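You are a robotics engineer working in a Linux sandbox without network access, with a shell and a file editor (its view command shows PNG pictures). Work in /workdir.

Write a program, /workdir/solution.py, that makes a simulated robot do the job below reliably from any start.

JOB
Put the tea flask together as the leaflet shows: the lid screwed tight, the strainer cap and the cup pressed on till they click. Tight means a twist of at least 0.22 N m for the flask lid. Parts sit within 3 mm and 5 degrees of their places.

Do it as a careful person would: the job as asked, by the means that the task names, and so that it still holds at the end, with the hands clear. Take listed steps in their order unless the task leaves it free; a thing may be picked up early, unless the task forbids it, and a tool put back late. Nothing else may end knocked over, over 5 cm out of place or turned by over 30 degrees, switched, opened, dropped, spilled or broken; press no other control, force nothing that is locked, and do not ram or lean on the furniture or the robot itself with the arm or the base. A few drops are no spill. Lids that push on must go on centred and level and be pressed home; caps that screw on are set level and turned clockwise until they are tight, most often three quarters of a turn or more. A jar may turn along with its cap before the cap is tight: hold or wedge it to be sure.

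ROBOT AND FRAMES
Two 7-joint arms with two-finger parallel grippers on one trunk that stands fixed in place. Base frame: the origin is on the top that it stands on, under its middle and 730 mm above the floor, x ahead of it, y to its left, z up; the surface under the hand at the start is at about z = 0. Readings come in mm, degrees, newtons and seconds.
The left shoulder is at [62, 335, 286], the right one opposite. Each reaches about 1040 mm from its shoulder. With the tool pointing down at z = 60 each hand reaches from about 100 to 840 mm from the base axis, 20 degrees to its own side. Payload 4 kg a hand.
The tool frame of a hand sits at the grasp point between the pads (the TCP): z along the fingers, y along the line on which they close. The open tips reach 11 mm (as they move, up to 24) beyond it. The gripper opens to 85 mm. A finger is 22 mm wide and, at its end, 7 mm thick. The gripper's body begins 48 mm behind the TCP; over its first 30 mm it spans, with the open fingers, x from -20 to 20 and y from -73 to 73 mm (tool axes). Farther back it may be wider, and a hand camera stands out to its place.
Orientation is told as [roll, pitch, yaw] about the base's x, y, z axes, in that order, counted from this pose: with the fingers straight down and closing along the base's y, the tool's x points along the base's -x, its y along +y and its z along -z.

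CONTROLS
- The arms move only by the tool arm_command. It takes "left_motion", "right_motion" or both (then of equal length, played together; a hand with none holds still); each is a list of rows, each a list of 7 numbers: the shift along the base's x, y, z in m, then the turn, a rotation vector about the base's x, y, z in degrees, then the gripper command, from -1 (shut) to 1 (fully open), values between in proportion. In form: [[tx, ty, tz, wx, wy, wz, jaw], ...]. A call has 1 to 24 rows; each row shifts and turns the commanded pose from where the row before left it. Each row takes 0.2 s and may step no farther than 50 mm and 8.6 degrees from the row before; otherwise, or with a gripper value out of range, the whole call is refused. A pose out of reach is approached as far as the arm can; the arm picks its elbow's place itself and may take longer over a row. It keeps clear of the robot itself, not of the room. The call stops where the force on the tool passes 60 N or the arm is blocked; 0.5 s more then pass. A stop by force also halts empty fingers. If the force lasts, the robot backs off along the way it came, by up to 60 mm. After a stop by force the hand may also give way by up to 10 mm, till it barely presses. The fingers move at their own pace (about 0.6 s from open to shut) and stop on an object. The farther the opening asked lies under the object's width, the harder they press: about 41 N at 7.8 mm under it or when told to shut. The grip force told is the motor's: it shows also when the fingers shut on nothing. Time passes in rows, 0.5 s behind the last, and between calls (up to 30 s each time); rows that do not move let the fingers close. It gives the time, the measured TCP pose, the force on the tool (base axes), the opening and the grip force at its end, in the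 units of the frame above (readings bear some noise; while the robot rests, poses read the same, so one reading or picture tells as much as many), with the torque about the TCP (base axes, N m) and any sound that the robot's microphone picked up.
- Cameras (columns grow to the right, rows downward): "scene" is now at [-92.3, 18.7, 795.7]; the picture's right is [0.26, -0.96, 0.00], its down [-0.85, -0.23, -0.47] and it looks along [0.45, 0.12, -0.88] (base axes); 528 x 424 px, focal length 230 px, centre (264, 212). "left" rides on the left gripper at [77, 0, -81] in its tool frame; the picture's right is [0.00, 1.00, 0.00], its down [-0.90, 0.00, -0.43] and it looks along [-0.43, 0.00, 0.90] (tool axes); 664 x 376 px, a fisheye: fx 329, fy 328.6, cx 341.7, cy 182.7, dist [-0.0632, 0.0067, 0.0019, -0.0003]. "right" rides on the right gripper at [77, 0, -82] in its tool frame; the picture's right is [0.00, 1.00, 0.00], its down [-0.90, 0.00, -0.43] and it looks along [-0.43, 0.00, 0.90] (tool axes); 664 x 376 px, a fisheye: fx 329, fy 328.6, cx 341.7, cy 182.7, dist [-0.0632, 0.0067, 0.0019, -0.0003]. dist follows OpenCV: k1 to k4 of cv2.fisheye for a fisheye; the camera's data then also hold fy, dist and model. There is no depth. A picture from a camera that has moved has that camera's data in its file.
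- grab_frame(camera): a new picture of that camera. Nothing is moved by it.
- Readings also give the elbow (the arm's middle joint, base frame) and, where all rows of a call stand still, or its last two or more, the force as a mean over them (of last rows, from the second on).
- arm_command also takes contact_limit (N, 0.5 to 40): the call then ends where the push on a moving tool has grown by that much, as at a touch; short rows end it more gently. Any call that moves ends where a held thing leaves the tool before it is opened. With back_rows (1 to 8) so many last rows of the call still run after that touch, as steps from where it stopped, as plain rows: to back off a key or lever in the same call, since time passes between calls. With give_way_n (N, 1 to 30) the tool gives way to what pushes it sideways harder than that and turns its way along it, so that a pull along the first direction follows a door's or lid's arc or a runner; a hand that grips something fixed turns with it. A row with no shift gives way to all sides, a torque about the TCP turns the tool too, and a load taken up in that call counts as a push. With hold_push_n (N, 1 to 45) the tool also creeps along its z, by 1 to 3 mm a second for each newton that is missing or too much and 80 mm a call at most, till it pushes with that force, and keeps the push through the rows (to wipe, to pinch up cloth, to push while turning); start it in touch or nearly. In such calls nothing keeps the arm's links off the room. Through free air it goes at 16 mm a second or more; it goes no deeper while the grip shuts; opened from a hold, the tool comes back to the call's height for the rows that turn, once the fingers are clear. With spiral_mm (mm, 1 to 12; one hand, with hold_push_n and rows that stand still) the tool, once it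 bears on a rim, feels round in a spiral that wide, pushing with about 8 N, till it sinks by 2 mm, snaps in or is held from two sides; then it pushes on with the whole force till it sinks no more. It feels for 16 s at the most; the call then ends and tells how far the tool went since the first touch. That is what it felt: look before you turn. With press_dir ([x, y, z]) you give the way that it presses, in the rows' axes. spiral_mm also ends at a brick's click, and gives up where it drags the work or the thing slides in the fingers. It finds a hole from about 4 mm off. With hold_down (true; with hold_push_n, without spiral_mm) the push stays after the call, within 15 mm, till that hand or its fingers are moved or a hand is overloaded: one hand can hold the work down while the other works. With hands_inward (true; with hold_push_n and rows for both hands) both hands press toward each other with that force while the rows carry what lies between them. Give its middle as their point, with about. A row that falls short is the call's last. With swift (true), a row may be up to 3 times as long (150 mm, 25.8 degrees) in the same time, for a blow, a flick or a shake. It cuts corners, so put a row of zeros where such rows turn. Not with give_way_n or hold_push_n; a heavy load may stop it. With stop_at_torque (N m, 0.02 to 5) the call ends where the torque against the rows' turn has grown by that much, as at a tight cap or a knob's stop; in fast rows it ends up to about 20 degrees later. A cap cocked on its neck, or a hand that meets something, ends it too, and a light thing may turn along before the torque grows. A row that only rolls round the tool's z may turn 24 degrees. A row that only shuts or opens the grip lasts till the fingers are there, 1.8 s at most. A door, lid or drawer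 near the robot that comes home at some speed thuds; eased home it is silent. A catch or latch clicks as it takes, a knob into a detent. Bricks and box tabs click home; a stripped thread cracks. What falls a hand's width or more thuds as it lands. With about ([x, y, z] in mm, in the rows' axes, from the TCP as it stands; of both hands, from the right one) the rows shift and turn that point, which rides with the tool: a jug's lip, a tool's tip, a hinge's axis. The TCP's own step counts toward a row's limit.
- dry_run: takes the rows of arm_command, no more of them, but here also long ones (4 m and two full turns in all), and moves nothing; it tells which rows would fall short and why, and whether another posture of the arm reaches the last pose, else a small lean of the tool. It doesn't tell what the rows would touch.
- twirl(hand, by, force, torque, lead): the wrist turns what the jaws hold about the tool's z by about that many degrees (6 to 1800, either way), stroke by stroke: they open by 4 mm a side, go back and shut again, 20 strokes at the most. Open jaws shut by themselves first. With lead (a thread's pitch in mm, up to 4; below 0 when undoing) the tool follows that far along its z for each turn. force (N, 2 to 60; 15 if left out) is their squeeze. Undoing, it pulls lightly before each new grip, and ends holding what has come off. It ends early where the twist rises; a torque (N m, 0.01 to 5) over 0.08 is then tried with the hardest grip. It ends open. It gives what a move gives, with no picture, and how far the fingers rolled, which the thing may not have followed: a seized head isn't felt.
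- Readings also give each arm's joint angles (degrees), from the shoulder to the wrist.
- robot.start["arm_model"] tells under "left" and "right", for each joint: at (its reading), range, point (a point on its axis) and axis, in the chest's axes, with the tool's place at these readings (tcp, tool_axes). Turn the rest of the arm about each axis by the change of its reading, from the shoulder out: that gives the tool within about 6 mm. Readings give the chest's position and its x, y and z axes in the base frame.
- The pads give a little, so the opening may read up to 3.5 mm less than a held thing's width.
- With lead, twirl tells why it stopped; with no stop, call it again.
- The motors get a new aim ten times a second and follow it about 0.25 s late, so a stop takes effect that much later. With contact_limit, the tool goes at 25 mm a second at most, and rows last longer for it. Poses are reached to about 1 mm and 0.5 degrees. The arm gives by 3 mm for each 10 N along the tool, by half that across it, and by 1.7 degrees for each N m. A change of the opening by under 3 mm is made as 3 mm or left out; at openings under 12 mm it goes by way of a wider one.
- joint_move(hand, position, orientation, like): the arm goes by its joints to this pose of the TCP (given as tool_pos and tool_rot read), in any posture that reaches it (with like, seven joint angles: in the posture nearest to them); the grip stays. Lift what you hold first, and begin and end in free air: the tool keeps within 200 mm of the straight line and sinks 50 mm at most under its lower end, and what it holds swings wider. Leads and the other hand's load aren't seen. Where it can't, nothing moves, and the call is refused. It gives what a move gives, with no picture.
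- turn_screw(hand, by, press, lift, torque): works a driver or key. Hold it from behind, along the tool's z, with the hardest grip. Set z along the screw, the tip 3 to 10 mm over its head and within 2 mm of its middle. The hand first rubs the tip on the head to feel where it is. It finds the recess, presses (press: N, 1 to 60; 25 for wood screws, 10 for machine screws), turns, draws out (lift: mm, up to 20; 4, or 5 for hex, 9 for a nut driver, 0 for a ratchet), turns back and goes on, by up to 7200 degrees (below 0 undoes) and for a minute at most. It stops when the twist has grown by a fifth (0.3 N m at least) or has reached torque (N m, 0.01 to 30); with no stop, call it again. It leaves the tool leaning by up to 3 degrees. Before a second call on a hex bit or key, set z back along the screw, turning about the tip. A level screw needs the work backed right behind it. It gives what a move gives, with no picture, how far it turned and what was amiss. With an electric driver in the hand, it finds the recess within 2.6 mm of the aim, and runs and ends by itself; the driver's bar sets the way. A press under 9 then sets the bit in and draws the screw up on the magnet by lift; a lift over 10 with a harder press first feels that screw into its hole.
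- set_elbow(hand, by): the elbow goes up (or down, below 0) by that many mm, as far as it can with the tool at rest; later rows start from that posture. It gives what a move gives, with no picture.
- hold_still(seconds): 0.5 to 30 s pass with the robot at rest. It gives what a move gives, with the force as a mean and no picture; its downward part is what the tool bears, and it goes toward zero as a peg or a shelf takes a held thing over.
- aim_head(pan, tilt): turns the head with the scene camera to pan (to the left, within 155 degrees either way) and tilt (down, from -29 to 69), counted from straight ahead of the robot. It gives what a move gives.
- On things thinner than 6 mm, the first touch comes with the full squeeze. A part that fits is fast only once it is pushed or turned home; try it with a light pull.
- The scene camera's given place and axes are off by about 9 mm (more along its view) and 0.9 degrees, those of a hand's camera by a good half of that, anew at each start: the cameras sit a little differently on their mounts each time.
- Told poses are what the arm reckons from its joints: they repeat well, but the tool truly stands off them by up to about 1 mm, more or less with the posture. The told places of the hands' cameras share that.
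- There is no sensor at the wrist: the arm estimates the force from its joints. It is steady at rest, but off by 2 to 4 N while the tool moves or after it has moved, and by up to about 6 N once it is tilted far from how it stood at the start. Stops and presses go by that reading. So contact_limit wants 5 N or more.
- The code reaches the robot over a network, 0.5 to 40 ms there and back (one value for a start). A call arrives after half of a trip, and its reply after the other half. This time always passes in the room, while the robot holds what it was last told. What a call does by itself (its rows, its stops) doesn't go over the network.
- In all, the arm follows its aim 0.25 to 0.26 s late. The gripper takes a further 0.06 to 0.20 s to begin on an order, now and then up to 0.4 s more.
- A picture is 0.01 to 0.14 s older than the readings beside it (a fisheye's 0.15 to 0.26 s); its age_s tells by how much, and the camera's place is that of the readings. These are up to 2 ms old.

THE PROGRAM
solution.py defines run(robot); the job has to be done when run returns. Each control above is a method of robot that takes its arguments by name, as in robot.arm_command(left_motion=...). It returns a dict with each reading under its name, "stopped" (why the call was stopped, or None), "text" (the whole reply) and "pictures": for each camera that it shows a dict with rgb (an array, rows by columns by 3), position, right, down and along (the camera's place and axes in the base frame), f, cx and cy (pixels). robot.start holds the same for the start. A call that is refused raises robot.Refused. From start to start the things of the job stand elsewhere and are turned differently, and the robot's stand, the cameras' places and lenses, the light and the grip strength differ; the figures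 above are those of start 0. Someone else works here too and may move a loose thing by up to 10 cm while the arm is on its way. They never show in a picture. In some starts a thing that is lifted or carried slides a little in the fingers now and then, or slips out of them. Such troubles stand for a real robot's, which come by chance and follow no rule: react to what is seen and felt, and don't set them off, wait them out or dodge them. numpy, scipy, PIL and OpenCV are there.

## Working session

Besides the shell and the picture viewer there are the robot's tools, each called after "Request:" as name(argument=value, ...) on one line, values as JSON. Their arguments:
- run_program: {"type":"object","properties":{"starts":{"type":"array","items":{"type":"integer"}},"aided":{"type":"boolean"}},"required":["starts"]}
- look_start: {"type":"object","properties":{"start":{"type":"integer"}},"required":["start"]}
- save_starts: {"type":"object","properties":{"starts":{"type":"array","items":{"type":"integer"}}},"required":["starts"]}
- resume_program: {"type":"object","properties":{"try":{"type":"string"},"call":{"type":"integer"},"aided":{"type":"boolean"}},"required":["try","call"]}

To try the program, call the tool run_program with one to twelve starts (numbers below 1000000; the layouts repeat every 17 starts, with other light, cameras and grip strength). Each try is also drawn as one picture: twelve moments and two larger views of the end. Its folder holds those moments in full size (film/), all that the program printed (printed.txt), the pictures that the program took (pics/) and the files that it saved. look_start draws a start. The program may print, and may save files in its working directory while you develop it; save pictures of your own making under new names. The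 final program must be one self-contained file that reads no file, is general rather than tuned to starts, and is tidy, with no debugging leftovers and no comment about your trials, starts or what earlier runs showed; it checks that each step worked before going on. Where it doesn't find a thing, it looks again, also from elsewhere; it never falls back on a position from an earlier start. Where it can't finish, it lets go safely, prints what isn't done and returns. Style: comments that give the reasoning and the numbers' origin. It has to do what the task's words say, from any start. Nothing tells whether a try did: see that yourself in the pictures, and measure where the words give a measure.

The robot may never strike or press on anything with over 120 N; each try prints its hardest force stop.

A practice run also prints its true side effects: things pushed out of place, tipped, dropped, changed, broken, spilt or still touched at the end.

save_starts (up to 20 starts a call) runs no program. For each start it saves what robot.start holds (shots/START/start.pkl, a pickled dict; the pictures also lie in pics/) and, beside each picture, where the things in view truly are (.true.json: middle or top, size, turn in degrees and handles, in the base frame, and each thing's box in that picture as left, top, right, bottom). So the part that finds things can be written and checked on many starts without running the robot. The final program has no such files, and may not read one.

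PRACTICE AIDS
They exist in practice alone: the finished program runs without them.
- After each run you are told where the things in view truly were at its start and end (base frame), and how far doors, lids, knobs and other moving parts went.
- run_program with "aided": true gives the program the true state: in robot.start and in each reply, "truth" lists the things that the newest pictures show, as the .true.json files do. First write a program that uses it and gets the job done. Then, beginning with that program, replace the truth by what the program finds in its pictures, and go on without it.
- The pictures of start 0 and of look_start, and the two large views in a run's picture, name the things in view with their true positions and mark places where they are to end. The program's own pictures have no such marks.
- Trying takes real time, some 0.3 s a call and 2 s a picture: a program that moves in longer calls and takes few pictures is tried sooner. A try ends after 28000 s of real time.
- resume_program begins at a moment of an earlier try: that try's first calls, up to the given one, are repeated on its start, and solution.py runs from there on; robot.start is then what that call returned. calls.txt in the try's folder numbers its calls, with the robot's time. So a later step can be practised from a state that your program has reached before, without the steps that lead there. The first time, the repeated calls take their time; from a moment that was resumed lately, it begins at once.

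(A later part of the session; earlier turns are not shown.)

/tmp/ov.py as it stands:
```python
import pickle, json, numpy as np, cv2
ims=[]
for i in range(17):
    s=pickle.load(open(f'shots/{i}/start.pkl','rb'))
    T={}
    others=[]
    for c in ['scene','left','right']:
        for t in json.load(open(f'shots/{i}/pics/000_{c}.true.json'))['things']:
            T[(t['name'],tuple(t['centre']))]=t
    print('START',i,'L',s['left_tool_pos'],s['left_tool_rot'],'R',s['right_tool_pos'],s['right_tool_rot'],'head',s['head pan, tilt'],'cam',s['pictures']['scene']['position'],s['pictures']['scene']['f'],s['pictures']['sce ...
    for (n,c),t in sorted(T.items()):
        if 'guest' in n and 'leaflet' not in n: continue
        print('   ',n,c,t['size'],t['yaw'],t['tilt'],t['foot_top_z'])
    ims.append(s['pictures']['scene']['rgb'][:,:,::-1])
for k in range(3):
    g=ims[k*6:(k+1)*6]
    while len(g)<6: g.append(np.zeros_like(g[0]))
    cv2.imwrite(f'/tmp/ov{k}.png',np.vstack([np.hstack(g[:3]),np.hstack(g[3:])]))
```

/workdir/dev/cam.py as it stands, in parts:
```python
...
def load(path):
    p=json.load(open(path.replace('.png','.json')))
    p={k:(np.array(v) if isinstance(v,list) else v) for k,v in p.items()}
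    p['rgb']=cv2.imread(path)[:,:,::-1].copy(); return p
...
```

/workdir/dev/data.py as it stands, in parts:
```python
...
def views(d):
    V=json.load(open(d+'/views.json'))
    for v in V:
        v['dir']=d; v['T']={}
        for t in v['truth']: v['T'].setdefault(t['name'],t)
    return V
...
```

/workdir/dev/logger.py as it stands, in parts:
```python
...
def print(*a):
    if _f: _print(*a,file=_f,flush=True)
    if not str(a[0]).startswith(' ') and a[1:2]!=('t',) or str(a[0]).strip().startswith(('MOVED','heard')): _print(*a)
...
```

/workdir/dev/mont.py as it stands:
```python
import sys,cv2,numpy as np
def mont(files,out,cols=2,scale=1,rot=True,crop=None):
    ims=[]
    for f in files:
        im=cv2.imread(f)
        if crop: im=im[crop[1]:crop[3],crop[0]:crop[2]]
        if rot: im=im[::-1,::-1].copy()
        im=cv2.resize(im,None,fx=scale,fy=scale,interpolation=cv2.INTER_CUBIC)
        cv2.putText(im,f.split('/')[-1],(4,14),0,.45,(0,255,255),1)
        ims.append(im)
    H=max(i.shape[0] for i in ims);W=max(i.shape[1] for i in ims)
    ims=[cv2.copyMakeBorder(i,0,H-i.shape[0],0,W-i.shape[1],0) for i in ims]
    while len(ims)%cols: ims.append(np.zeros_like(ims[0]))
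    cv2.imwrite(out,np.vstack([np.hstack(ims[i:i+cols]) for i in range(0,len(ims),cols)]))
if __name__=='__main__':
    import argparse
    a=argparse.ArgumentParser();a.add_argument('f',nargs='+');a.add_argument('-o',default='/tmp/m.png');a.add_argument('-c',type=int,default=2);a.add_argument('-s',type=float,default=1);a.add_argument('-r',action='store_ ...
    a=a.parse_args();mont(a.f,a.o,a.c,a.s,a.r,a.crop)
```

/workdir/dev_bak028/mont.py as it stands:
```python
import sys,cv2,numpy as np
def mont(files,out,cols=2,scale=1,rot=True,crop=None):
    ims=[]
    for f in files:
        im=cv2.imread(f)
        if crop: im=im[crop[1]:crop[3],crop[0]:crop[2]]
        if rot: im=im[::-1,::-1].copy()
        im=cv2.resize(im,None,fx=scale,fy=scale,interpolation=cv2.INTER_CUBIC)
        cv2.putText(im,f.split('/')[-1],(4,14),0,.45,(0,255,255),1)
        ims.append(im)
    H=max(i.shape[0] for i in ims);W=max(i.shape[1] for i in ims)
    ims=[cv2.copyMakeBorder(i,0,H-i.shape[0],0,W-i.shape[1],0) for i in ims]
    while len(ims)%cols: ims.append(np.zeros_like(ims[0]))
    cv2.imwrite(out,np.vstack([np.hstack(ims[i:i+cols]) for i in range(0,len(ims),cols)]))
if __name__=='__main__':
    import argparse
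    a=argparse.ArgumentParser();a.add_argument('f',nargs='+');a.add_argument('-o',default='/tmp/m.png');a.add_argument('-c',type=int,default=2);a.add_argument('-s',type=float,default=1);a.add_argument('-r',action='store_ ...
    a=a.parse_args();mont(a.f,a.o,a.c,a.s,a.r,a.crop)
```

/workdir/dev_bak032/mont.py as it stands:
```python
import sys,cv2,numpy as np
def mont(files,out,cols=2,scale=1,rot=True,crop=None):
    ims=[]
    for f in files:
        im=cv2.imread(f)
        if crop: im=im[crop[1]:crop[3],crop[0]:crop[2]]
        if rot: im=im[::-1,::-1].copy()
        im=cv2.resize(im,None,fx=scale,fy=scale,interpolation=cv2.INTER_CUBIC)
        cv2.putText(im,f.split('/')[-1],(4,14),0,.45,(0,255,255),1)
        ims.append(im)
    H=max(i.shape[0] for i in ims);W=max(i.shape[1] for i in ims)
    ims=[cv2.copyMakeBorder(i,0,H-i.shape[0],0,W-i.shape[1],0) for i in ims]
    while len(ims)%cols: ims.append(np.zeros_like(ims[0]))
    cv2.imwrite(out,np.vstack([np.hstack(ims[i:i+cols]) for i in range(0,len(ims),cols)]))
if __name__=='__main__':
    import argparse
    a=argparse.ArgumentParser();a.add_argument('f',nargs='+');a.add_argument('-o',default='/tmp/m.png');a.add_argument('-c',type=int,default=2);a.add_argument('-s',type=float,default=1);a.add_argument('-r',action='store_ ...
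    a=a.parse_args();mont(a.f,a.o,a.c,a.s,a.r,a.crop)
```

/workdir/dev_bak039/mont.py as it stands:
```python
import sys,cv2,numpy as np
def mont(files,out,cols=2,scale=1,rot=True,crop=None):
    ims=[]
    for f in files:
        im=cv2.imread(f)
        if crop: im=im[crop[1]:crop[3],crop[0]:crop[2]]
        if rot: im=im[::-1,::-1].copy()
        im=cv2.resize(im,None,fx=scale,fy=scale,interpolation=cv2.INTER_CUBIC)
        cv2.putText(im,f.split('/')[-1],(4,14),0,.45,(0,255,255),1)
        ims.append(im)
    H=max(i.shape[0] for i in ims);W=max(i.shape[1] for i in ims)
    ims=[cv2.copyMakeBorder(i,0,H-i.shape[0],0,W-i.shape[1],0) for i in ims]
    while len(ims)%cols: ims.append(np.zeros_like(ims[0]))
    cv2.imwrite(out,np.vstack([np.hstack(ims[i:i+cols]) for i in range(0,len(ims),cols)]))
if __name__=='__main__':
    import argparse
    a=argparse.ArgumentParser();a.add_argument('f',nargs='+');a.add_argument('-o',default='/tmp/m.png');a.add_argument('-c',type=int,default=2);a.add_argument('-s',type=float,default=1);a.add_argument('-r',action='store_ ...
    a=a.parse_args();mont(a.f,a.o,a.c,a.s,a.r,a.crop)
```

View /tmp/m.png

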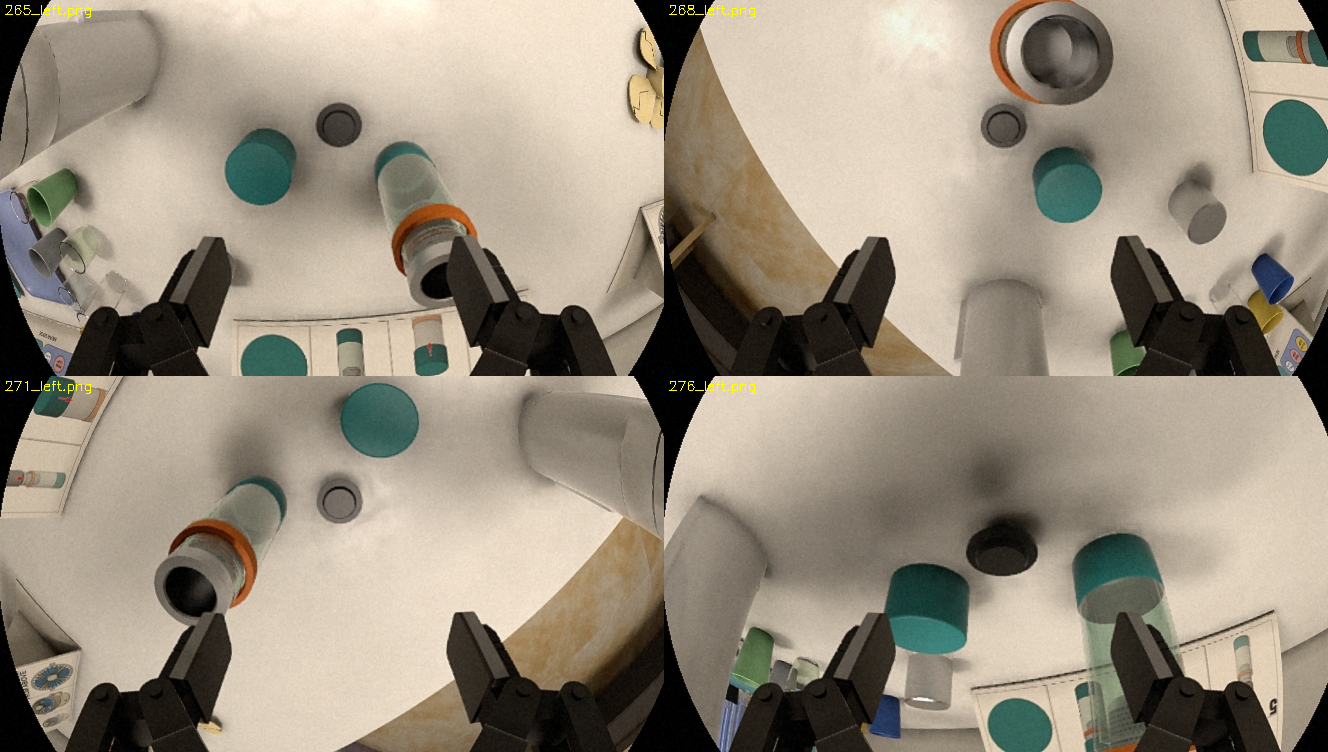

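Request:
run_program(starts=[66,67,64], aided=true)

```text
start 66: the program ran to its end; ended at 894 s after 557 calls; force stops 0; side effects: none; picture: runs/042_start66/film.png
truly, at the start (base frame, mm): tea flask middle [318.0, -196.0, 74.0], turned 23.0 degrees; seal ring middle [229.0, 149.0, 5.0], turned -171.0 degrees; tea strainer middle [304.0, 110.0, 33.0], turned 109.0 degrees; strainer cap middle [146.0, 45.0, 11.0], turned -130.0 degrees; flask lid middle [318.0, 231.0, 27.0], turned 177.0 degrees; flask cup middle [124.0, 149.0, 20.0], turned -170.0 degrees; flask leaflet middle [556.0, 131.0, 133.0], turned -99.0 degrees; tall guest glass middle [392.0, -283.0, 50.0], turned 99.0 degrees; dimpled guest glass middle [310.0, -288.0, 28.0], turned 37.0 degrees; guest cup middle [480.0, -283.0, 36.0], turned -86.0 degrees; guest cup middle [224.0, -283.0, 36.0], turned 111.0 degrees; guest cup middle [311.0, -375.0, 36.0], turned -50.0 degrees; dimpled guest glass middle [395.0, -380.0, 28.0], turned 50.0 degrees; guest cup middle [478.0, -379.0, 36.0], turned 51.0 degrees
truly, at the end (base frame, mm): tea flask middle [315.0, -193.0, 74.0], turned 64.0 degrees; seal ring middle [314.0, -193.0, 125.0], turned -135.0 degrees; tea strainer middle [316.0, -193.0, 126.0], turned 113.0 degrees; flask lid middle [315.0, -193.0, 156.0], turned -80.0 degrees; flask cup middle [315.0, -193.0, 167.0], turned 137.0 degrees; tall guest glass middle [392.0, -283.0, 50.0], turned 99.0 degrees; dimpled guest glass middle [310.0, -288.0, 28.0], turned 37.0 degrees; guest cup middle [224.0, -283.0, 36.0], turned 111.0 degrees; guest cup middle [311.0, -375.0, 36.0], turned -50.0 degrees; guest cup middle [480.0, -283.0, 36.0], turned -86.0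 degrees; dimpled guest glass middle [395.0, -380.0, 28.0], turned 50.0 degrees; dimpled guest glass middle [225.0, -379.0, 28.0], turned 99.0 degrees; guest cup middle [478.0, -379.0, 36.0], turned 51.0 degrees; flask leaflet middle [556.0, 131.0, 133.0], turned -99.0 degrees
Trying again: the hand missed the seal ring.
    MOVED seal ring [229.0, 149.0, 5.0] -> [220.0, 117.0, 5.0] tilt 0 t 120.4 ['look_round', 'inspect', 'fetch']
Trying again: the lid slipped out of the fingers.
    MOVED lid [317.0, 231.0, 95.0] -> [433.0, 173.0, 27.0] tilt 180 t 363.5 ['look_round', 'seen_on_flask', 'fit']
Trying again: the fallen lid is no longer where it was.
    MOVED lid [433.0, 173.0, 27.0] -> [290.0, 134.0, 27.0] tilt 0 t 549.0 ['look_round', 'inspect', 'fetch']
Trying again: the cup slipped out of the fingers.
    MOVED cup [123.0, 149.0, 88.0] -> [215.0, 143.0, 20.0] tilt 0 t 785.4 ['look_round', 'seen_on_flask', 'fit']
The flask is put together.

start 67: the program ran to its end; ended at 553 s after 367 calls; force stops 0; side effects: none; picture: runs/042_start67/film.png
truly, at the start (base frame, mm): tea flask middle [218.0, 585.0, 74.0], turned -96.0 degrees; seal ring middle [188.0, 743.0, 5.0], turned 6.0 degrees; tea strainer middle [350.0, 551.0, 33.0], turned 144.0 degrees; strainer cap middle [60.0, 514.0, 11.0], turned -91.0 degrees; flask lid middle [310.0, 364.0, 27.0], turned -42.0 degrees; flask cup middle [191.0, 460.0, 20.0], turned 170.0 degrees; guest cup middle [428.0, 70.0, 36.0], turned 51.0 degrees; tall guest glass middle [343.0, 167.0, 50.0], turned 99.0 degrees; dimpled guest glass middle [345.0, 70.0, 28.0], turned 50.0 degrees; guest cup middle [261.0, 75.0, 36.0], turned -50.0 degrees; guest cup middle [430.0, 167.0, 36.0], turned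 -86.0 degrees; cracked propeller middle [130.0, 965.0, 16.0], turned -70.0 degrees; dimpled guest glass middle [260.0, 162.0, 28.0], turned 37.0 degrees; dimpled guest glass middle [176.0, 71.0, 28.0], turned 99.0 degrees; guest cup middle [174.0, 167.0, 36.0], turned 111.0 degrees; small tray middle [280.0, -115.0, 9.0], turned -90.0 degrees
truly, at the end (base frame, mm): tea flask middle [217.0, 587.0, 74.0], turned -58.0 degrees; seal ring middle [217.0, 587.0, 125.0], turned 27.0 degrees; tea strainer middle [217.0, 588.0, 126.0], turned -166.0 degrees; flask lid middle [217.0, 587.0, 156.0], turned 41.0 degrees; flask cup middle [217.0, 587.0, 167.0], turned -136.0 degrees; flask leaflet middle [517.0, 555.0, 133.0], turned -92.0 degrees; guest cup middle [428.0, 70.0, 36.0], turned 51.0 degrees; dimpled guest glass middle [345.0, 70.0, 28.0], turned 50.0 degrees; tall guest glass middle [343.0, 167.0, 50.0], turned 99.0 degrees; guest cup middle [261.0, 75.0, 36.0], turned -50.0 degrees; guest cup middle [430.0, 167.0, 36.0], turned -86.0 degrees; dimpled guest glass middle [260.0, 162.0, 28.0], turned 37.0 degrees; dimpled guest glass middle [176.0, 71.0, 28.0], turned 99.0 degrees; guest cup middle [174.0, 167.0, 36.0], turned 111.0 degrees; small tray middle [280.0, -115.0, 9.0], turned -90.0 degrees; guest set leaflet middle [557.0, -235.0, 160.0], turned -90.0 degrees
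The flask is put together.

start 64: the program ran to its end; ended at 627 s after 400 calls; force stops 0; side effects: none; picture: runs/042_start64/film.png
truly, at the start (base frame, mm): tea flask middle [198.0, 6.0, 74.0], turned -10.0 degrees; seal ring middle [248.0, 122.0, 5.0], turned -59.0 degrees; tea strainer middle [189.0, 215.0, 33.0], turned -104.0 degrees; strainer cap middle [218.0, 305.0, 11.0], turned 129.0 degrees; flask lid middle [293.0, 215.0, 27.0], turned -79.0 degrees; flask cup middle [87.0, 143.0, 20.0], turned 61.0 degrees; flask leaflet middle [492.0, 216.0, 133.0], turned -74.0 degrees; tall guest glass middle [342.0, -233.0, 50.0], turned 99.0 degrees; ventilator leaflet middle [429.0, 800.0, 133.0], turned -90.0 degrees; guest cup middle [430.0, -233.0, 36.0], turned -86.0 degrees; dimpled guest glass middle [260.0, -238.0, 28.0], turned 37.0 degrees; cracked propeller middle [130.0, 565.0, 16.0], turned -70.0 degrees; guest cup middle [174.0, -233.0, 36.0], turned 111.0 degrees; wire guard middle [130.0, 800.0, 145.0], turned -90.0 degrees; thumb nut middle [130.0, 800.0, 131.0], turned -90.0 degrees; guest cup middle [428.0, -330.0, 36.0], turned 51.0 degrees
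truly, at the end (base frame, mm): tea flask middle [199.0, 6.0, 74.0], turned 31.0 degrees; seal ring middle [198.0, 7.0, 125.0], turned -30.0 degrees; flask lid middle [199.0, 6.0, 156.0], turned -86.0 degrees; flask cup middle [199.0, 6.0, 167.0], turned 41.0 degrees; guest cup middle [174.0, -233.0, 36.0], turned 111.0 degrees; dimpled guest glass middle [260.0, -238.0, 28.0], turned 37.0 degrees; tall guest glass middle [342.0, -233.0, 50.0], turned 99.0 degrees; flask leaflet middle [492.0, 216.0, 133.0], turned -74.0 degrees; guest cup middle [430.0, -233.0, 36.0], turned -86.0 degrees; guest cup middle [261.0, -325.0, 36.0], turned -50.0 degrees; dimpled guest glass middle [175.0, -329.0, 28.0], turned 99.0 degrees; dimpled guest glass middle [345.0, -330.0, 28.0], turned 50.0 degrees
The flask is put together.
```

```bash
cd /workdir/runs/041_start66; python3 - <<'EOF'
import json,glob
calls=[l.split() for l in open('calls.txt')]
g=[(int(c[0]),float(c[1])) for c in calls if c[3]=='grab_frame']
P=sorted(glob.glob('pics/*.png'))
print(len(g),len(P),P[:5])
P=[p for p in P if not p.startswith('pics/000')]
print(len(P))
for (n,t),p in zip(g,P[-len(g):]):
    if 290<t<700:
        j=json.load(open(p[:-3]+'json')); print(n,t,p[5:-4],[round(x) for x in j['position']],end=' | ')
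EOF
echo; grep -v -E 'hold_still|grab_frame|arm_command' calls.txt | tr '\n' ';'
```

```text
160 163 ['pics/000_left.png', 'pics/000_right.png', 'pics/000_scene.png', 'pics/002_left.png', 'pics/004_right.png']
160
175 291.6 203_right [258, -143, 321] | 178 296.0 206_right [383, -160, 320] | 181 300.4 209_right [326, -272, 321] | 184 305.3 213_right [208, 3, 283] | 187 309.7 216_right [161, 119, 283] | 190 314.1 219_right [68, 36, 282] | 194 322.4 224_right [176, 115, 171] | 200 329.8 230_right [176, 115, 116] | 203 332.4 233_right [176, 115, 184] | 206 337.9 236_right [386, -160, 332] | 209 340.1 240_right [385, -160, 287] | 213 344.3 244_right [386, -160, 270] | 221 355.7 252_right [324, -273, 335] | 224 360.1 256_right [383, -161, 335] | 227 364.6 259_right [257, -145, 335] | 230 369.5 262_right [238, 235, 282] | 233 373.9 265_right [347, 300, 281] | 236 378.3 269_right [370, 175, 281] | 239 384.4 272_right [347, 299, 185] | 245 394.0 278_right [348, 299, 130] | 252 404.4 286_right [257, -143, 345] | 255 408.8 289_right [382, -159, 346] | 258 413.2 292_right [325, -271, 345] | 261 417.8 295_left [318, 306, 422] | 264 422.2 299_left [388, 200, 422] | 267 426.6 302_left [265, 171, 422] | 270 431.6 305_left [299, 156, 282] | 273 436.0 308_left [423, 184, 281] | 276 440.5 311_left [354, 290, 282] | 280 451.9 316_left [418, 178, 177] | 302 504.2 340_right [363, 20, 283] | 305 508.6 343_right [357, 146, 283] | 308 513.1 346_right [241, 97, 283] | 314 525.7 353_left [348, 151, 422] | 317 530.1 356_left [370, 28, 422] | 320 534.5 359_left [246, 47, 422] | 323 539.7 362_left [250, 47, 282] | 326 544.1 365_left [374, 28, 282] | 329 548.6 368_left [350, 152, 282] | 332 556.5 372_left [372, 27, 178] | 343 576.2 383_right [326, -271, 346] | 346 580.6 386_right [383, -159, 345] | 349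 585.1 390_right [258, -143, 346] | 352 589.9 393_left [349, 151, 421] | 355 594.4 396_left [374, 26, 421] | 358 598.8 399_left [249, 47, 422] | 361 603.9 402_left [174, 75, 282] | 364 608.3 405_left [295, 40, 281] | 367 612.8 408_left [287, 166, 281] | 371 623.2 413_left [321, 79, 176] | 382 644.8 424_right [325, -272, 346] | 385 649.2 427_right [382, -158, 346] | 388 653.6 431_right [257, -144, 346] | 391 656.0 434_left [340, 152, 422] | 394 660.4 437_left [362, 28, 422] | 397 664.8 440_left [238, 50, 421] | 400 670.2 443_left [268, 172, 422] | 403 674.6 446_left [390, 203, 421] | 406 679.0 449_left [319, 308, 422] | 409 684.9 452_left [206, 90, 422] | 412 689.3 456_left [167, -28, 422] | 415 693.7 459_left [69, 49, 421] | 418 698.0 462_right [285, -162, 283] | 
81 146.8 s set_elbow;97 174.4 s set_elbow;101 181.7 s set_elbow;146 248.6 s set_elbow;191 316.4 s set_elbow;309 515.2 s set_elbow;
```

```bash
cd /workdir/runs; grep -v -E '^ +(find|load)' 042_start66/log.txt | cut -c1-220 | sed -n '1,80p'
```

```text
seal ring t 52.1
Trying again: the hand missed the seal ring.
    STOP arm_command stopped in row 3 (right hand): the held thing left the tool; the commanded pose is now the measured one 114.4 ['clear_hands']
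seal ring t 115.7
    MOVED seal ring [229.0, 149.0, 5.0] -> [220.0, 117.0, 5.0] tilt 0 t 120.4 ['look_round', 'inspect', 'fetch']
  down [0. 0. 0.] True 120.4 []
  seen seal ring [-0.6  0.2  0.3]
strainer t 191.7
  down [0. 0. 0.] True 109.0 []
  seen strainer [-0.4  0.   0.2]
strainer cap t 260.0
  down [0. 0. 0.] True 158.3 []
  push 18.0 [-4.2 -0.8 17.6] ['heard: snap']
  seen strainer cap [-0.   0.9  0.8]
lid t 322.0
    heard: thud 356.4 ['over_flask', 'set_on', 'fit', 'fit']
    STOP arm_command stopped in row 9 (right hand): the held thing left the tool; the commanded pose is now the measured one 356.4 ['over_flask', 'set_on', 'fit', 'fit']
Trying again: the lid slipped out of the fingers.
lid t 359.3
    MOVED lid [317.0, 231.0, 95.0] -> [433.0, 173.0, 27.0] tilt 180 t 363.5 ['look_round', 'seen_on_flask', 'fit']
  seen lid False
    fallen 68 lid 0.49 [434.  173.4] inv; 0.28 [429.  175.4] 45; 0.28 [ 15.  269.4] inv; ([433.0, 173.0, 27.0], 180) 2s
    fallen 71 lid 0.66 [434.  172.4] inv; 0.30 [431.  169.4] -51; 0.22 [439.  179.4] -162; ([433.0, 173.0, 27.0], 180) 0s
  plans False ('left', array([432.5, 172.7,  35.9, 167.1,   9. ]), array([316.5,  79.6,  25. , 245.7,   0. ]), np.float64(11.2)) ('right', array([430. , 172.9,  35.1, 353.3, -25. ]), array([291.5, 129.6,  25. , 113.3,   
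  still lying 0.55 [-6.  1.  0.]
Trying again: the fallen lid is no longer where it was.
lid t 417.8
  seen lid False
    fallen 78 lid 0.63 [434.  171.4] inv; 0.37 [440.  170.4] 171; 0.24 [170.  157.4] -75; ([433.0, 173.0, 27.0], 180) 1s
    fallen 81 lid 0.64 [433.  171.4] inv; 0.30 [432.  168.4] -48; 0.23 [448.  186.4] 30; ([433.0, 173.0, 27.0], 180) 0s
  plans False ('left', array([431.6, 171.7,  35.9, 167. ,   9. ]), array([316.5,  79.6,  25. , 245.7,   0. ]), np.float64(11.4)) ('right', array([429. , 171.9,  35.1, 353.4, -25. ]), array([291.5, 129.6,  25. , 113.3,   
  still lying 0.56 [-5.  2.  0.]
    MOVED lid [433.0, 173.0, 27.0] -> [290.0, 134.0, 27.0] tilt 0 t 549.0 ['look_round', 'inspect', 'fetch']
  down [0. 0. 0.] True 138.1 ['heard: thud']
  stroke 0 [ 316.8 -195.9  160.8] -0.06 ['heard: thud']
  stroke 1 [ 316.1 -196.7  160.5] 0.01 ['heard: thud']
  stroke 2 [ 316.5 -193.8  153.3] -0.03 ['heard: thud']
  stroke 3 [ 316.6 -192.7  151.6] -0.01 ['heard: thud']
  stroke 4 [ 318.4 -194.5  151.5] 0.39 ['heard: thud']
  stroke 5 [ 318.7 -193.7  150.3] 0.38 ['heard: thud']
  seen lid [-2.   1.7  0.3]
cup t 739.1
    STOP arm_command stopped in row 5 (right hand): the held thing left the tool; the commanded pose is now the measured one 778.4 ['over_flask', 'set_on', 'fit', 'fit']
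Trying again: the cup slipped out of the fingers.
cup t 781.1
    MOVED cup [123.0, 149.0, 88.0] -> [215.0, 143.0, 20.0] tilt 0 t 785.4 ['look_round', 'seen_on_flask', 'fit']
  seen cup False
  down [0. 0. 0.] True 149.2 []
  push 18.0 [-3.5 -1.2 16.1] []
  push 26.0 [-4.6 -3.7 25.3] ['heard: snap']
  seen cup [0.1 0.2 0.3]
The flask is put together.
```

```bash
cd /workdir/runs/041_start66; sed -n '245,250p;280,301p;308,313p;332,342p;371,381p' calls.txt | awk '{printf "%s:%s:%s ",$1,$2,substr($4,1,4)}'; cd pics; python3 /workdir/dev/mont.py 278_right.png 316_left.png 343_right.png 346_right.png 368_left.png 372_left.png 408_left.png 413_left.png -o /tmp/m.png -c 2
```

```text
245:394.0:grab 246:396.0:arm_ 247:397.3:arm_ 248:398.8:arm_ 249:400.1:arm_ 250:403.3:arm_ 280:451.9:grab 281:452.8:arm_ 282:453.6:arm_ 283:458.9:arm_ 284:460.6:arm_ 285:462.3:arm_ 286:467.6:arm_ 287:468.9:arm_ 288:474.3:arm_ 289:477.0:arm_ 290:478.1:arm_ 291:480.1:arm_ 292:481.7:arm_ 293:486.3:arm_ 294:487.8:arm_ 295:488.8:arm_ 296:491.5:arm_ 297:493.8:arm_ 298:495.0:arm_ 299:499.3:arm_ 300:503.1:arm_ 301:504.2:hold 308:513.1:grab 309:515.2:set_ 310:520.5:arm_ 311:521.5:arm_ 312:524.6:arm_ 313:525.7:hold 332:556.5:grab 333:557.5:arm_ 334:558.2:arm_ 335:563.6:arm_ 336:565.3:arm_ 337:566.9:arm_ 338:569.3:arm_ 339:570.7:arm_ 340:572.0:arm_ 341:575.2:arm_ 342:576.2:hold 371:623.2:grab 372:624.2:arm_ 373:624.9:arm_ 374:630.2:arm_ 375:632.0:arm_ 376:633.6:arm_ 377:637.9:arm_ 378:639.2:arm_ 379:640.5:arm_ 380:643.7:arm_ 381:644.8:hold 
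```

View /tmp/m.png

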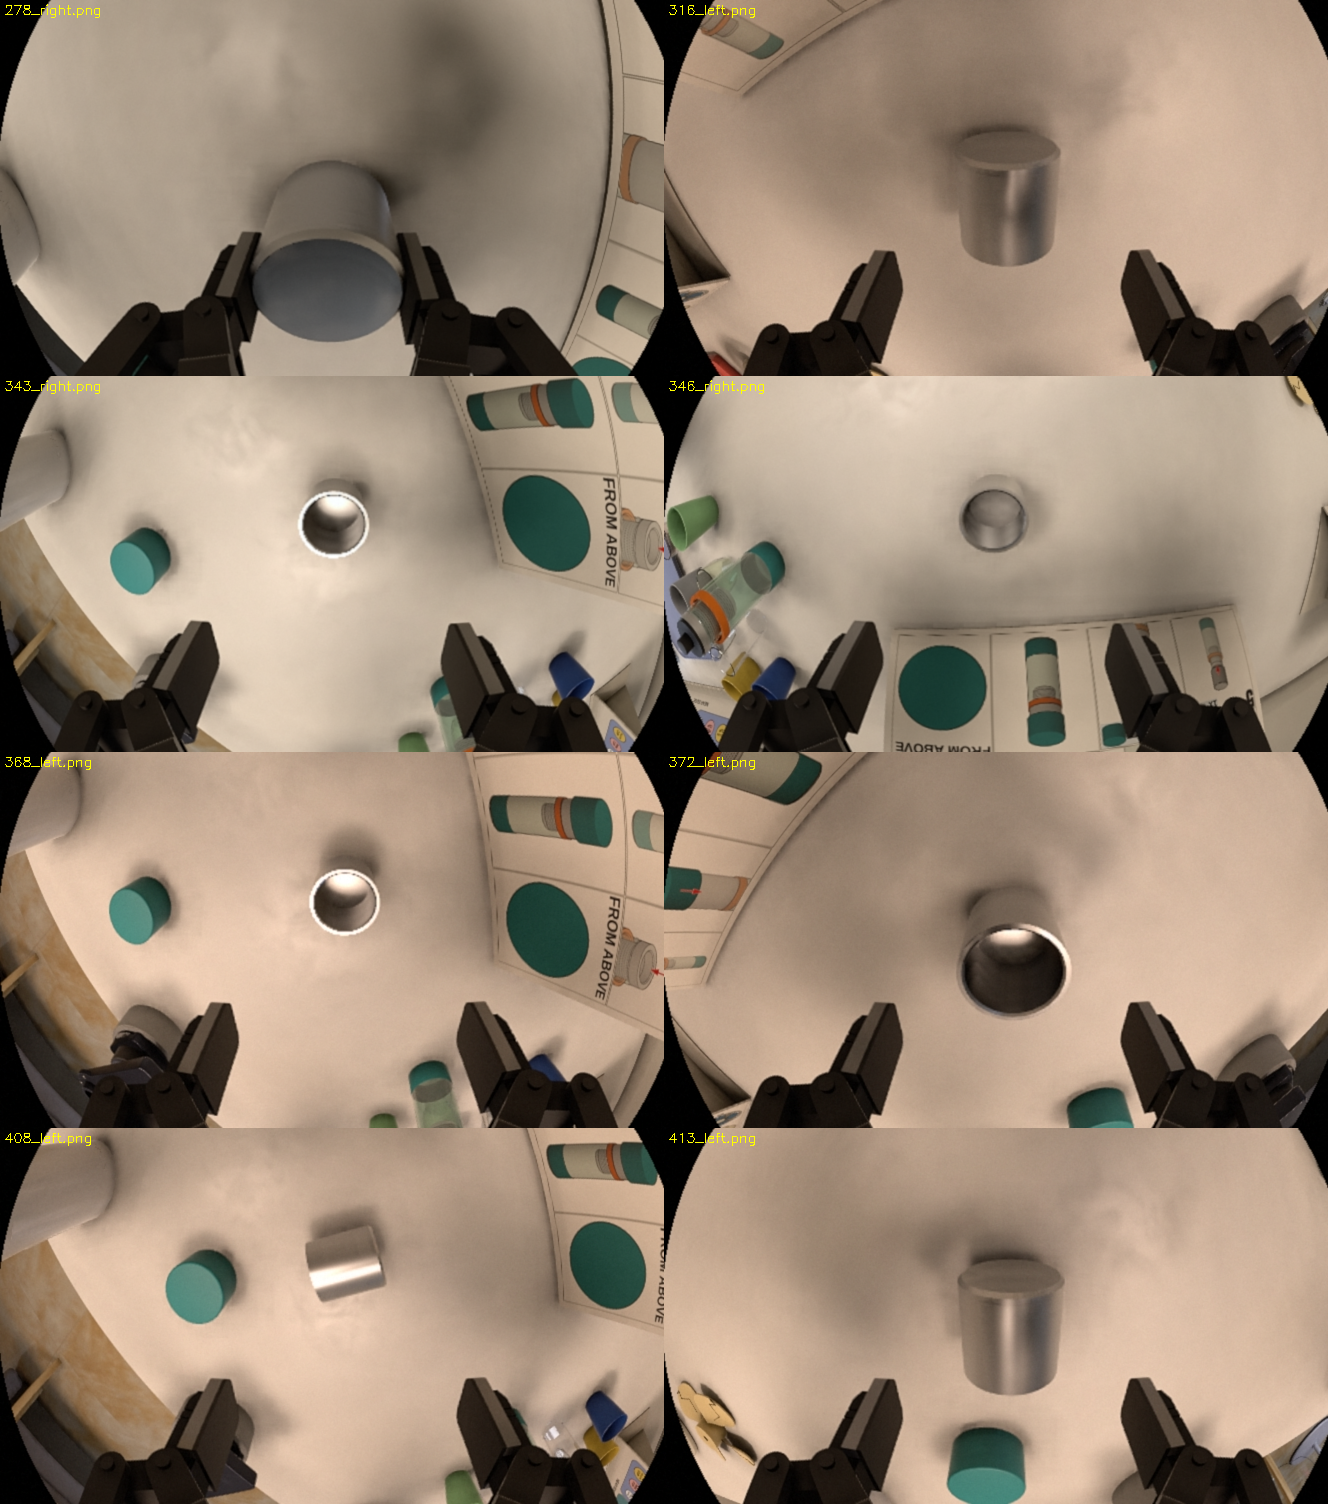

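```bash
cd /workdir/runs; for d in 0[2-4]*_start*; do n=$(grep -c -i 'slipped' $d/printed.txt 2>/dev/null); dr=$(grep -c DROP $d/printed.txt 2>/dev/null); [ "$n" != 0 ] && [ -n "$n" ] && [ "$dr" = 0 ] && echo "$d: $(grep -i slipped $d/printed.txt | sed 's/Trying again: the //; s/ slipped out of the fingers.//' | tr '\n' ',')"; done; ls | wc -l; cat ../dev/vis.py; cat ../dev/fake.py | head -40; grep -h -E 'MOVED.*tilt (9|8|1[0-9][0-9])' 03[0-9]_*/log.txt | cut -c1-110
```

```text
020_start9:   TROUBLE the seal ring57.9 ['heard: thud'],
028_start35: lid,
041_start66: seal ring,lid,lid,lid,
041_start67: strainer cap,
042_start66: lid,cup,
103
import sys; sys.path.insert(0,'/workdir/dev')
from data import *
exec(''.join(open('/workdir/dev/'+f).read() for f in ('m1_head.py','m2_arm.py','m3_vision.py')))
PARTS={p.name:p for p in (FLASK,*ORDER)}
def mkview(v,mount,load=False):
    p,R=np.array(v['tcp']),np.array(v['axes'])
    hidden=[p+c@R.T for c in finger_corners(v['width'])]
    if load and v['load']:
        part=PARTS[v['load'][0]]; f,a=np.array(v['load'][1]),np.array(v['load'][2])
        hidden.append(np.array([p+R@(f+h*a+(part.radius+1)*heading(t)) for h in (-3,part.height) for t in range(0,360,20)]))
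    w=View(pic(v),mount); [w.hide(h) for h in hidden]; w.v=v; return w
def truefoot(v,part):
    t=v['T'].get(LONG[part.name]); return None if t is None else np.array([*t['centre'][:2],t['foot_top_z'][0]],float)
import json,sys,time
exec(''.join(open('/workdir/dev/'+f).read() for f in ('m1_head.py','m2_arm.py','m3_vision.py','m3b_fallen.py','m4_room.py','m5_job.py')))
np.set_printoptions(precision=1,suppress=True,linewidth=170)
PARTS={p.name:p for p in (FLASK,*ORDER)}
def fake(run,n):
    V=json.load(open(f'/workdir/runs/{run}/views.json')); job=Job.__new__(Job); job.arms=[]
    for side in ('left','right'):
        a=Arm.__new__(Arm); a.side=side; a.sign=1. if side=='left' else -1.; a.shoulder=np.array([60.,330*a.sign,286.]); a.opening=85.; a.load=None
        a.pose=np.array([v for v in V[:n+1] if v['side']==side][-1]['pose']); job.arms.append(a)
    job.room=Room(job.arms); job.room.places={PARTS[k]:np.array(p) for k,p in V[n]['places'].items()}; job.V=V
    return job
    MOVED strainer [189.0, 215.0, 33.0] -> [323.0, 37.0, 20.0] tilt 86 t 134.1 ['look_round']
    MOVED lid [293.0, 215.0, 27.0] -> [197.0, 216.0, 26.0] tilt 90 t 400.0 ['look_round']
    MOVED lid [197.0, 216.0, 26.0] -> [199.0, 122.0, 31.0] tilt 166 t 479.6 ['look_round']
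    MOVED strainer [281.0, -97.0, 33.0] -> [576.0, -180.0, 20.0] tilt 86 t 131.0 ['look_round']
    MOVED strainer [390.0, 42.0, 33.0] -> [285.0, -192.0, 19.0] tilt 87 t 135.9 ['look_round']
    MOVED cup [128.0, 495.0, 20.0] -> [296.0, 817.0, 29.0] tilt 90 t 121.8 ['look_round']
    MOVED strainer [189.0, 215.0, 33.0] -> [324.0, 40.0, 20.0] tilt 86 t 142.0 ['look_round']
    MOVED cup [546.0, -13.0, 20.0] -> [571.0, -129.0, 29.0] tilt 90 t 144.4 ['look_round']
    MOVED cup [571.0, -129.0, 29.0] -> [597.0, -154.0, 20.0] tilt 180 t 215.5 ['look_round']
    MOVED cup [567.0, -193.0, 20.0] -> [497.0, -187.0, 29.0] tilt 90 t 128.8 ['look_round']
    MOVED cup [497.0, -187.0, 29.0] -> [548.0, -175.0, 20.0] tilt 180 t 201.7 ['look_round']
    MOVED lid [496.0, -46.0, 27.0] -> [450.0, -89.0, 26.0] tilt 90 t 378.5 ['look_round']
    MOVED strainer [390.0, 42.0, 33.0] -> [458.0, 9.0, 20.0] tilt 86 t 661.8 ['look_round']
    MOVED strainer [189.0, 215.0, 33.0] -> [240.0, 189.0, 20.0] tilt 86 t 308.4 ['jl', 'look_round', 'seen_on_
    MOVED lid [293.0, 216.0, 95.0] -> [276.0, 139.0, 26.0] tilt 90 t 700.7 ['jl', 'look_round', 'seen_on_flask
    MOVED lid [496.0, -47.0, 95.0] -> [505.0, -166.0, 27.0] tilt 180 t 923.0 ['jl', 'look_round', 'seen_on_fla
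    MOVED seal ring [193.0, 595.0, 73.0] -> [238.0, 519.0, 5.0] tilt 180 t 111.5 ['jl', 'look_round', 'seen_on
    MOVED lid [292.0, 215.0, 94.0] -> [358.0, 212.0, 26.0] tilt 90 t 677.3 ['jl', 'look_round', 'seen_on_flask
    MOVED lid [455.0, -175.0, 27.0] -> [416.0, -187.0, 26.0] tilt 90 t 446.2 ['jl', 'look_round', 'seen_on_fla
    MOVED strainer [509.0, -95.0, 33.0] -> [419.0, -58.0, 20.0] tilt 86 t 227.6 ['jl', 'look_round', 'seen_on_
    MOVED strainer [74.0, 761.0, 20.0] -> [-15.0, 854.0, 20.0] tilt 86 t 286.1 ['jl', 'look_round', 'seen_on_f
    MOVED lid [271.0, 441.0, 94.0] -> [3.0, 721.0, 27.0] tilt 180 t 608.4 ['jl', 'look_round', 'seen_on_flask'
    MOVED cup [112.0, 558.0, 88.0] -> [296.0, 388.0, 20.0] tilt 180 t 950.9 ['jl', 'look_round', 'seen_on_flas
    MOVED cup [296.0, 388.0, 20.0] -> [302.0, 695.0, 20.0] tilt 180 t 1043.4 ['jl', 'look_round', 'seen_on_fla
    MOVED strainer [389.0, 41.0, 33.0] -> [511.0, 53.0, 20.0] tilt 86 t 259.8 ['jl', 'look_round', 'seen_on_fl
    MOVED seal ring [391.0, -112.0, 80.0] -> [421.0, -177.0, 5.0] tilt 180 t 110.9 ['jl', 'look_round', 'seen_
    MOVED strainer [419.0, -58.0, 20.0] -> [525.0, -110.0, 20.0] tilt 86 t 395.4 ['still_lying', 'carry_fallen
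```

```bash
cd /workdir; python3 - <<'EOF'
import json,glob
V=json.load(open('runs/042_start66/views.json'))
for x in V[70]['truth']:
    if 'lid' in x['name'] or 'cap' in x['name']: print(x)
# lying lid/cup sightings with close views
for d in sorted(glob.glob('runs/0[34]*_start*')):
    try: V=json.load(open(d+'/views.json'))
    except: continue
    out=[]
    for v in V:
        if v['tag'][:2]==['look_round','raise_fallen']:
            for x in v['truth']:
                if x['name'] in('flask lid','flask cup') and 80<x['tilt']<100 and v['part'] in x['name']: out.append((v['n'],x['name'][6:]))
    if out: print(d,out)
EOF
cat dev/data.py; cat dev/ov.py; ls dev
```

```text
{'name': 'strainer cap', 'centre': [317.0, -195.0, 164.0], 'size': [39.0, 39.0, 21.0], 'yaw': -169.0, 'tilt': 0, 'foot_top_z': [153.0, 174.0]}
{'name': 'flask lid', 'centre': [433.0, 173.0, 27.0], 'size': [51.0, 51.0, 53.0], 'yaw': 12.0, 'tilt': 180, 'foot_top_z': [0.0, 53.0]}
import json, glob, numpy as np, cv2
LONG={'flask':'tea flask','seal ring':'seal ring','strainer':'tea strainer','strainer cap':'strainer cap','lid':'flask lid','cup':'flask cup'}
def runs(pat='runs/02[0-2]_*'): return [d for d in sorted(glob.glob('/workdir/'+pat)) if glob.glob(d+'/views.json')]
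def views(d):
    V=json.load(open(d+'/views.json'))
    for v in V:
        v['dir']=d; v['T']={}
        for t in v['truth']: v['T'].setdefault(t['name'],t)
    return V
def pic(v):
    p={k:(np.array(x) if isinstance(x,list) else x) for k,x in v['cam'].items()}
    p['rgb']=cv2.imread(f"{v['dir']}/v{v['n']:03d}.png")[:,:,::-1].copy(); return p
def grid(ims,cols):
    H=max(i.shape[0] for i in ims);W=max(i.shape[1] for i in ims)
    ims=[cv2.copyMakeBorder(i,0,H-i.shape[0],0,W-i.shape[1],0) for i in ims]
    while len(ims)%cols: ims.append(np.zeros_like(ims[0]))
    return np.vstack([np.hstack(ims[i:i+cols]) for i in range(0,len(ims),cols)])
def overlay(w,part,foot,half=70,zoom=2,axis=UP,edges=None):
    im=cv2.resize(w.lens['rgb'][:,:,::-1],None,fx=zoom,fy=zoom,interpolation=cv2.INTER_CUBIC)
    im[cv2.resize(w.free,None,fx=zoom,fy=zoom,interpolation=cv2.INTER_NEAREST)==0]//=2
    pts,n,f,s=trace(w,edges or EDGES[part],foot,axis,1.5); px=w.project(foot+pts)
    for p,ss,ff in list(zip(px,s,f))[::2]: cv2.circle(im,tuple(((p+.5)*zoom).astype(int).tolist()),1,(0,255,0) if ss>.5 and abs(ff)<1 else (0,0,255),-1)
    c=((w.project(foot+part.height*.6*axis)+.5)*zoom).astype(int); h=half*zoom
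    return cv2.copyMakeBorder(im,h,h,h,h,0)[max(c[1],0):c[1]+2*h,max(c[0],0):c[0]+2*h].copy()
aided_eyes.py
aided_job.py
base.py
bl.py
cam.py
crop.py
data.py
drop.py
ed.py
fake.py
fdata.py
ffit.py
final.sh
fov.py
ftest.py
geo.py
hook.py
logger.py
m1_head.py
m2_arm.py
m3_old.py
m3_vision.py
m3b_fallen.py
m4_old.py
m4_room.py
m5_job.py
m5_old.py
margin.py
mk.sh
mk_aided.sh
mont.py
mounts.pkl
nostr.py
occ.py
onflask.py
ov.py
show.py
sum.sh
surv.py
t1.py
topple.py
vis.py
```

```bash
cd /workdir; cat dev/drop.py; cat dev/fdata.py; cat dev/ftest.py; python3 - <<'EOF'
import json,glob
for d in sorted(glob.glob('runs/0[34]*_start*')):
    try: V=json.load(open(d+'/views.json'))
    except: continue
    out=[]
    for v in V:
        if 'raise_fallen' in v['tag'][:3] and 'look_round' in v['tag']:
            for x in v['truth']:
                if x['name'] in('flask lid','flask cup') and 80<x['tilt']<100 and v['part'] in x['name']: out.append((v['n'],x['name'][6:],x['yaw']))
    if out: print(d,out)
EOF
```

```text
def run(robot):
    """dev: drops each part from the carry, to learn how they land"""
    job=Job(robot); job.survey(); rng=np.random.default_rng(int(job.room.places[FLASK][0]*10))
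    for part in (RING,CAP,CUP,LID,STRAINER):
        try: arm=job.fetch(part)
        except Trouble as e: print(e); job.recover(e); continue
        start=arm.pose.copy(); start[2]=CRUISE; arm.move(start)
        to=job.room.places[FLASK]-start[:3]; to[2]=0; to/=np.linalg.norm(to); step=rng.choice([0,15.,45.])
        rows=[[*(to*step/1000),0,0,0,-1]]*1+[[*(to*step/1000),0,0,0,min(1,(part.width+10)/42.5-1)]]*2
        if step>20: arm.move(arm.shifted(-to*60))
        job.link.call('arm_command',**{arm.side+'_motion':[[float(x) for x in r] for r in rows]}); arm.adopt_measured_pose(); arm.load=None; arm.grip(85.)
        job.link.call('hold_still',seconds=4)
        job.look_round(arm,arm.pose,[340.,400.]); x=TRUTH[part]
        print('DROP',part.name,'speed',step*5,'at',arm.pose[:2],'->',x['centre'],'tilt',x['tilt'],x['size'])
import sys,time; A=sys.argv[1:]; sys.argv=sys.argv[:1]; __name__='x'; exec(open('/workdir/dev/show.py').read()); exec(open('/workdir/dev/m3b_fallen.py').read())
np.set_printoptions(precision=1,suppress=True,linewidth=170)
import glob,json
CASES=[]
for f in sorted(glob.glob('/workdir/runs/*/shots.json')):
    for r in json.load(open(f)):
        c=np.array(r['centre']); a=np.array(r['axis'])
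        if 'place' not in r: r['place']=[375,117,0] if a[2] else c
        if a[2] and r['tilt']<100: c=np.array(r['place'],float)
        CASES.append((f.split('/')[3],PARTS[r['part']],r['n'],6,c,a))
CASES+=[('027_start5',STRAINER,59,3,np.array([362.,-19,20]),heading(0)),('027_start3',STRAINER,62,3,np.array([296.,12,33]),-UP),('028_start35',LID,66,3,np.array([469.,-33,26]),heading(0))]
CASES+=[('031_start10',STRAINER,14,6,np.array([284.,784,20]),heading(0)),('031_start5',LID,14,6,np.array([459.,-116,25]),heading(0)),('031_start37',CUP,14,6,np.array([553.,-91,29]),heading(0)),('031_start13',CUP,14,6,np.array([319.,61,29]),heading(0))]
def ang(a): return 'inv' if a[2] else round(np.degrees(np.arctan2(a[1],a[0])))
exec(open('/workdir/dev/fdata.py').read())
for run,part,n,k,c,a in CASES:
    if run=='030_start37': continue
    if run=='028_start35': c=np.array([432.,-38,26])
    V=views('/workdir/runs/'+run); out=[]; old=[logged(v,False) for v in V[8:11]]; first=np.array(list(V[11]['places'].values()))
    if run.startswith('029'): first=np.array(list(V[10]['places'].values()))
    P={PARTS[k]:np.array(p) for k,p in V[n]['places'].items() if k!=part.name}
    def doubts(m,axes):
        d=np.maximum(fallen_proofs(part,old,m,axes,2.0).max(0),0)*(np.linalg.norm(m[:,None,:2]-first[:,:2],axis=-1).min(1)>50)
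        for o,p in P.items(): d[np.linalg.norm((m-p)[:,:2],axis=1)<o.radius+12]=1
        return d
    for j in range(0,k,3):
        W=[logged(v,False) for v in V[n+j:n+j+3]]; t=time.time()
        F=find_fallen(part,W,np.array(V[n+j]['pose'][:3]),(300. if j==0 else 30.),doubts)
        ok=lambda f:np.linalg.norm((f.middle-c)[:2])<12 and bool(f.axis[2])==bool(a[2])
        good=[f for f in F if ok(f)][:1]; bad=[f for f in F if not ok(f)][:1]
        out.append(' '.join(['%.2f %s %s'%(f.proof,(f.middle-c)[:2],ang(f.axis)) for f in good]+['(%.2f %s %s)'%(f.proof,(f.middle-c)[:2].round(),ang(f.axis)) for f in bad])+' %.0fs'%(time.time()-t))
    if part is not STRAINER and not a[2] and good: out.append('end %s'%ang(open_end(part,[logged(v,False) for v in V[n:n+k]],good[0])))
    print(run,part.name,ang(a),' | '.join(out),flush=True)
runs/033_start13 [(113, 'lid', -48.0), (114, 'lid', -48.0), (115, 'lid', -48.0), (122, 'lid', -48.0), (123, 'lid', -48.0), (124, 'lid', -48.0), (131, 'lid', -48.0), (132, 'lid', -48.0), (133, 'lid', -48.0), (140, 'lid', -48.0), (141, 'lid', -48.0), (142, 'lid', -48.0), (149, 'lid', -48.0), (150, 'lid', -48.0), (151, 'lid', -48.0)]
runs/034_start13 [(107, 'lid', 98.0), (108, 'lid', 98.0), (109, 'lid', 98.0)]
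runs/034_start3 [(81, 'lid', 107.0), (82, 'lid', 107.0), (83, 'lid', 107.0)]
```

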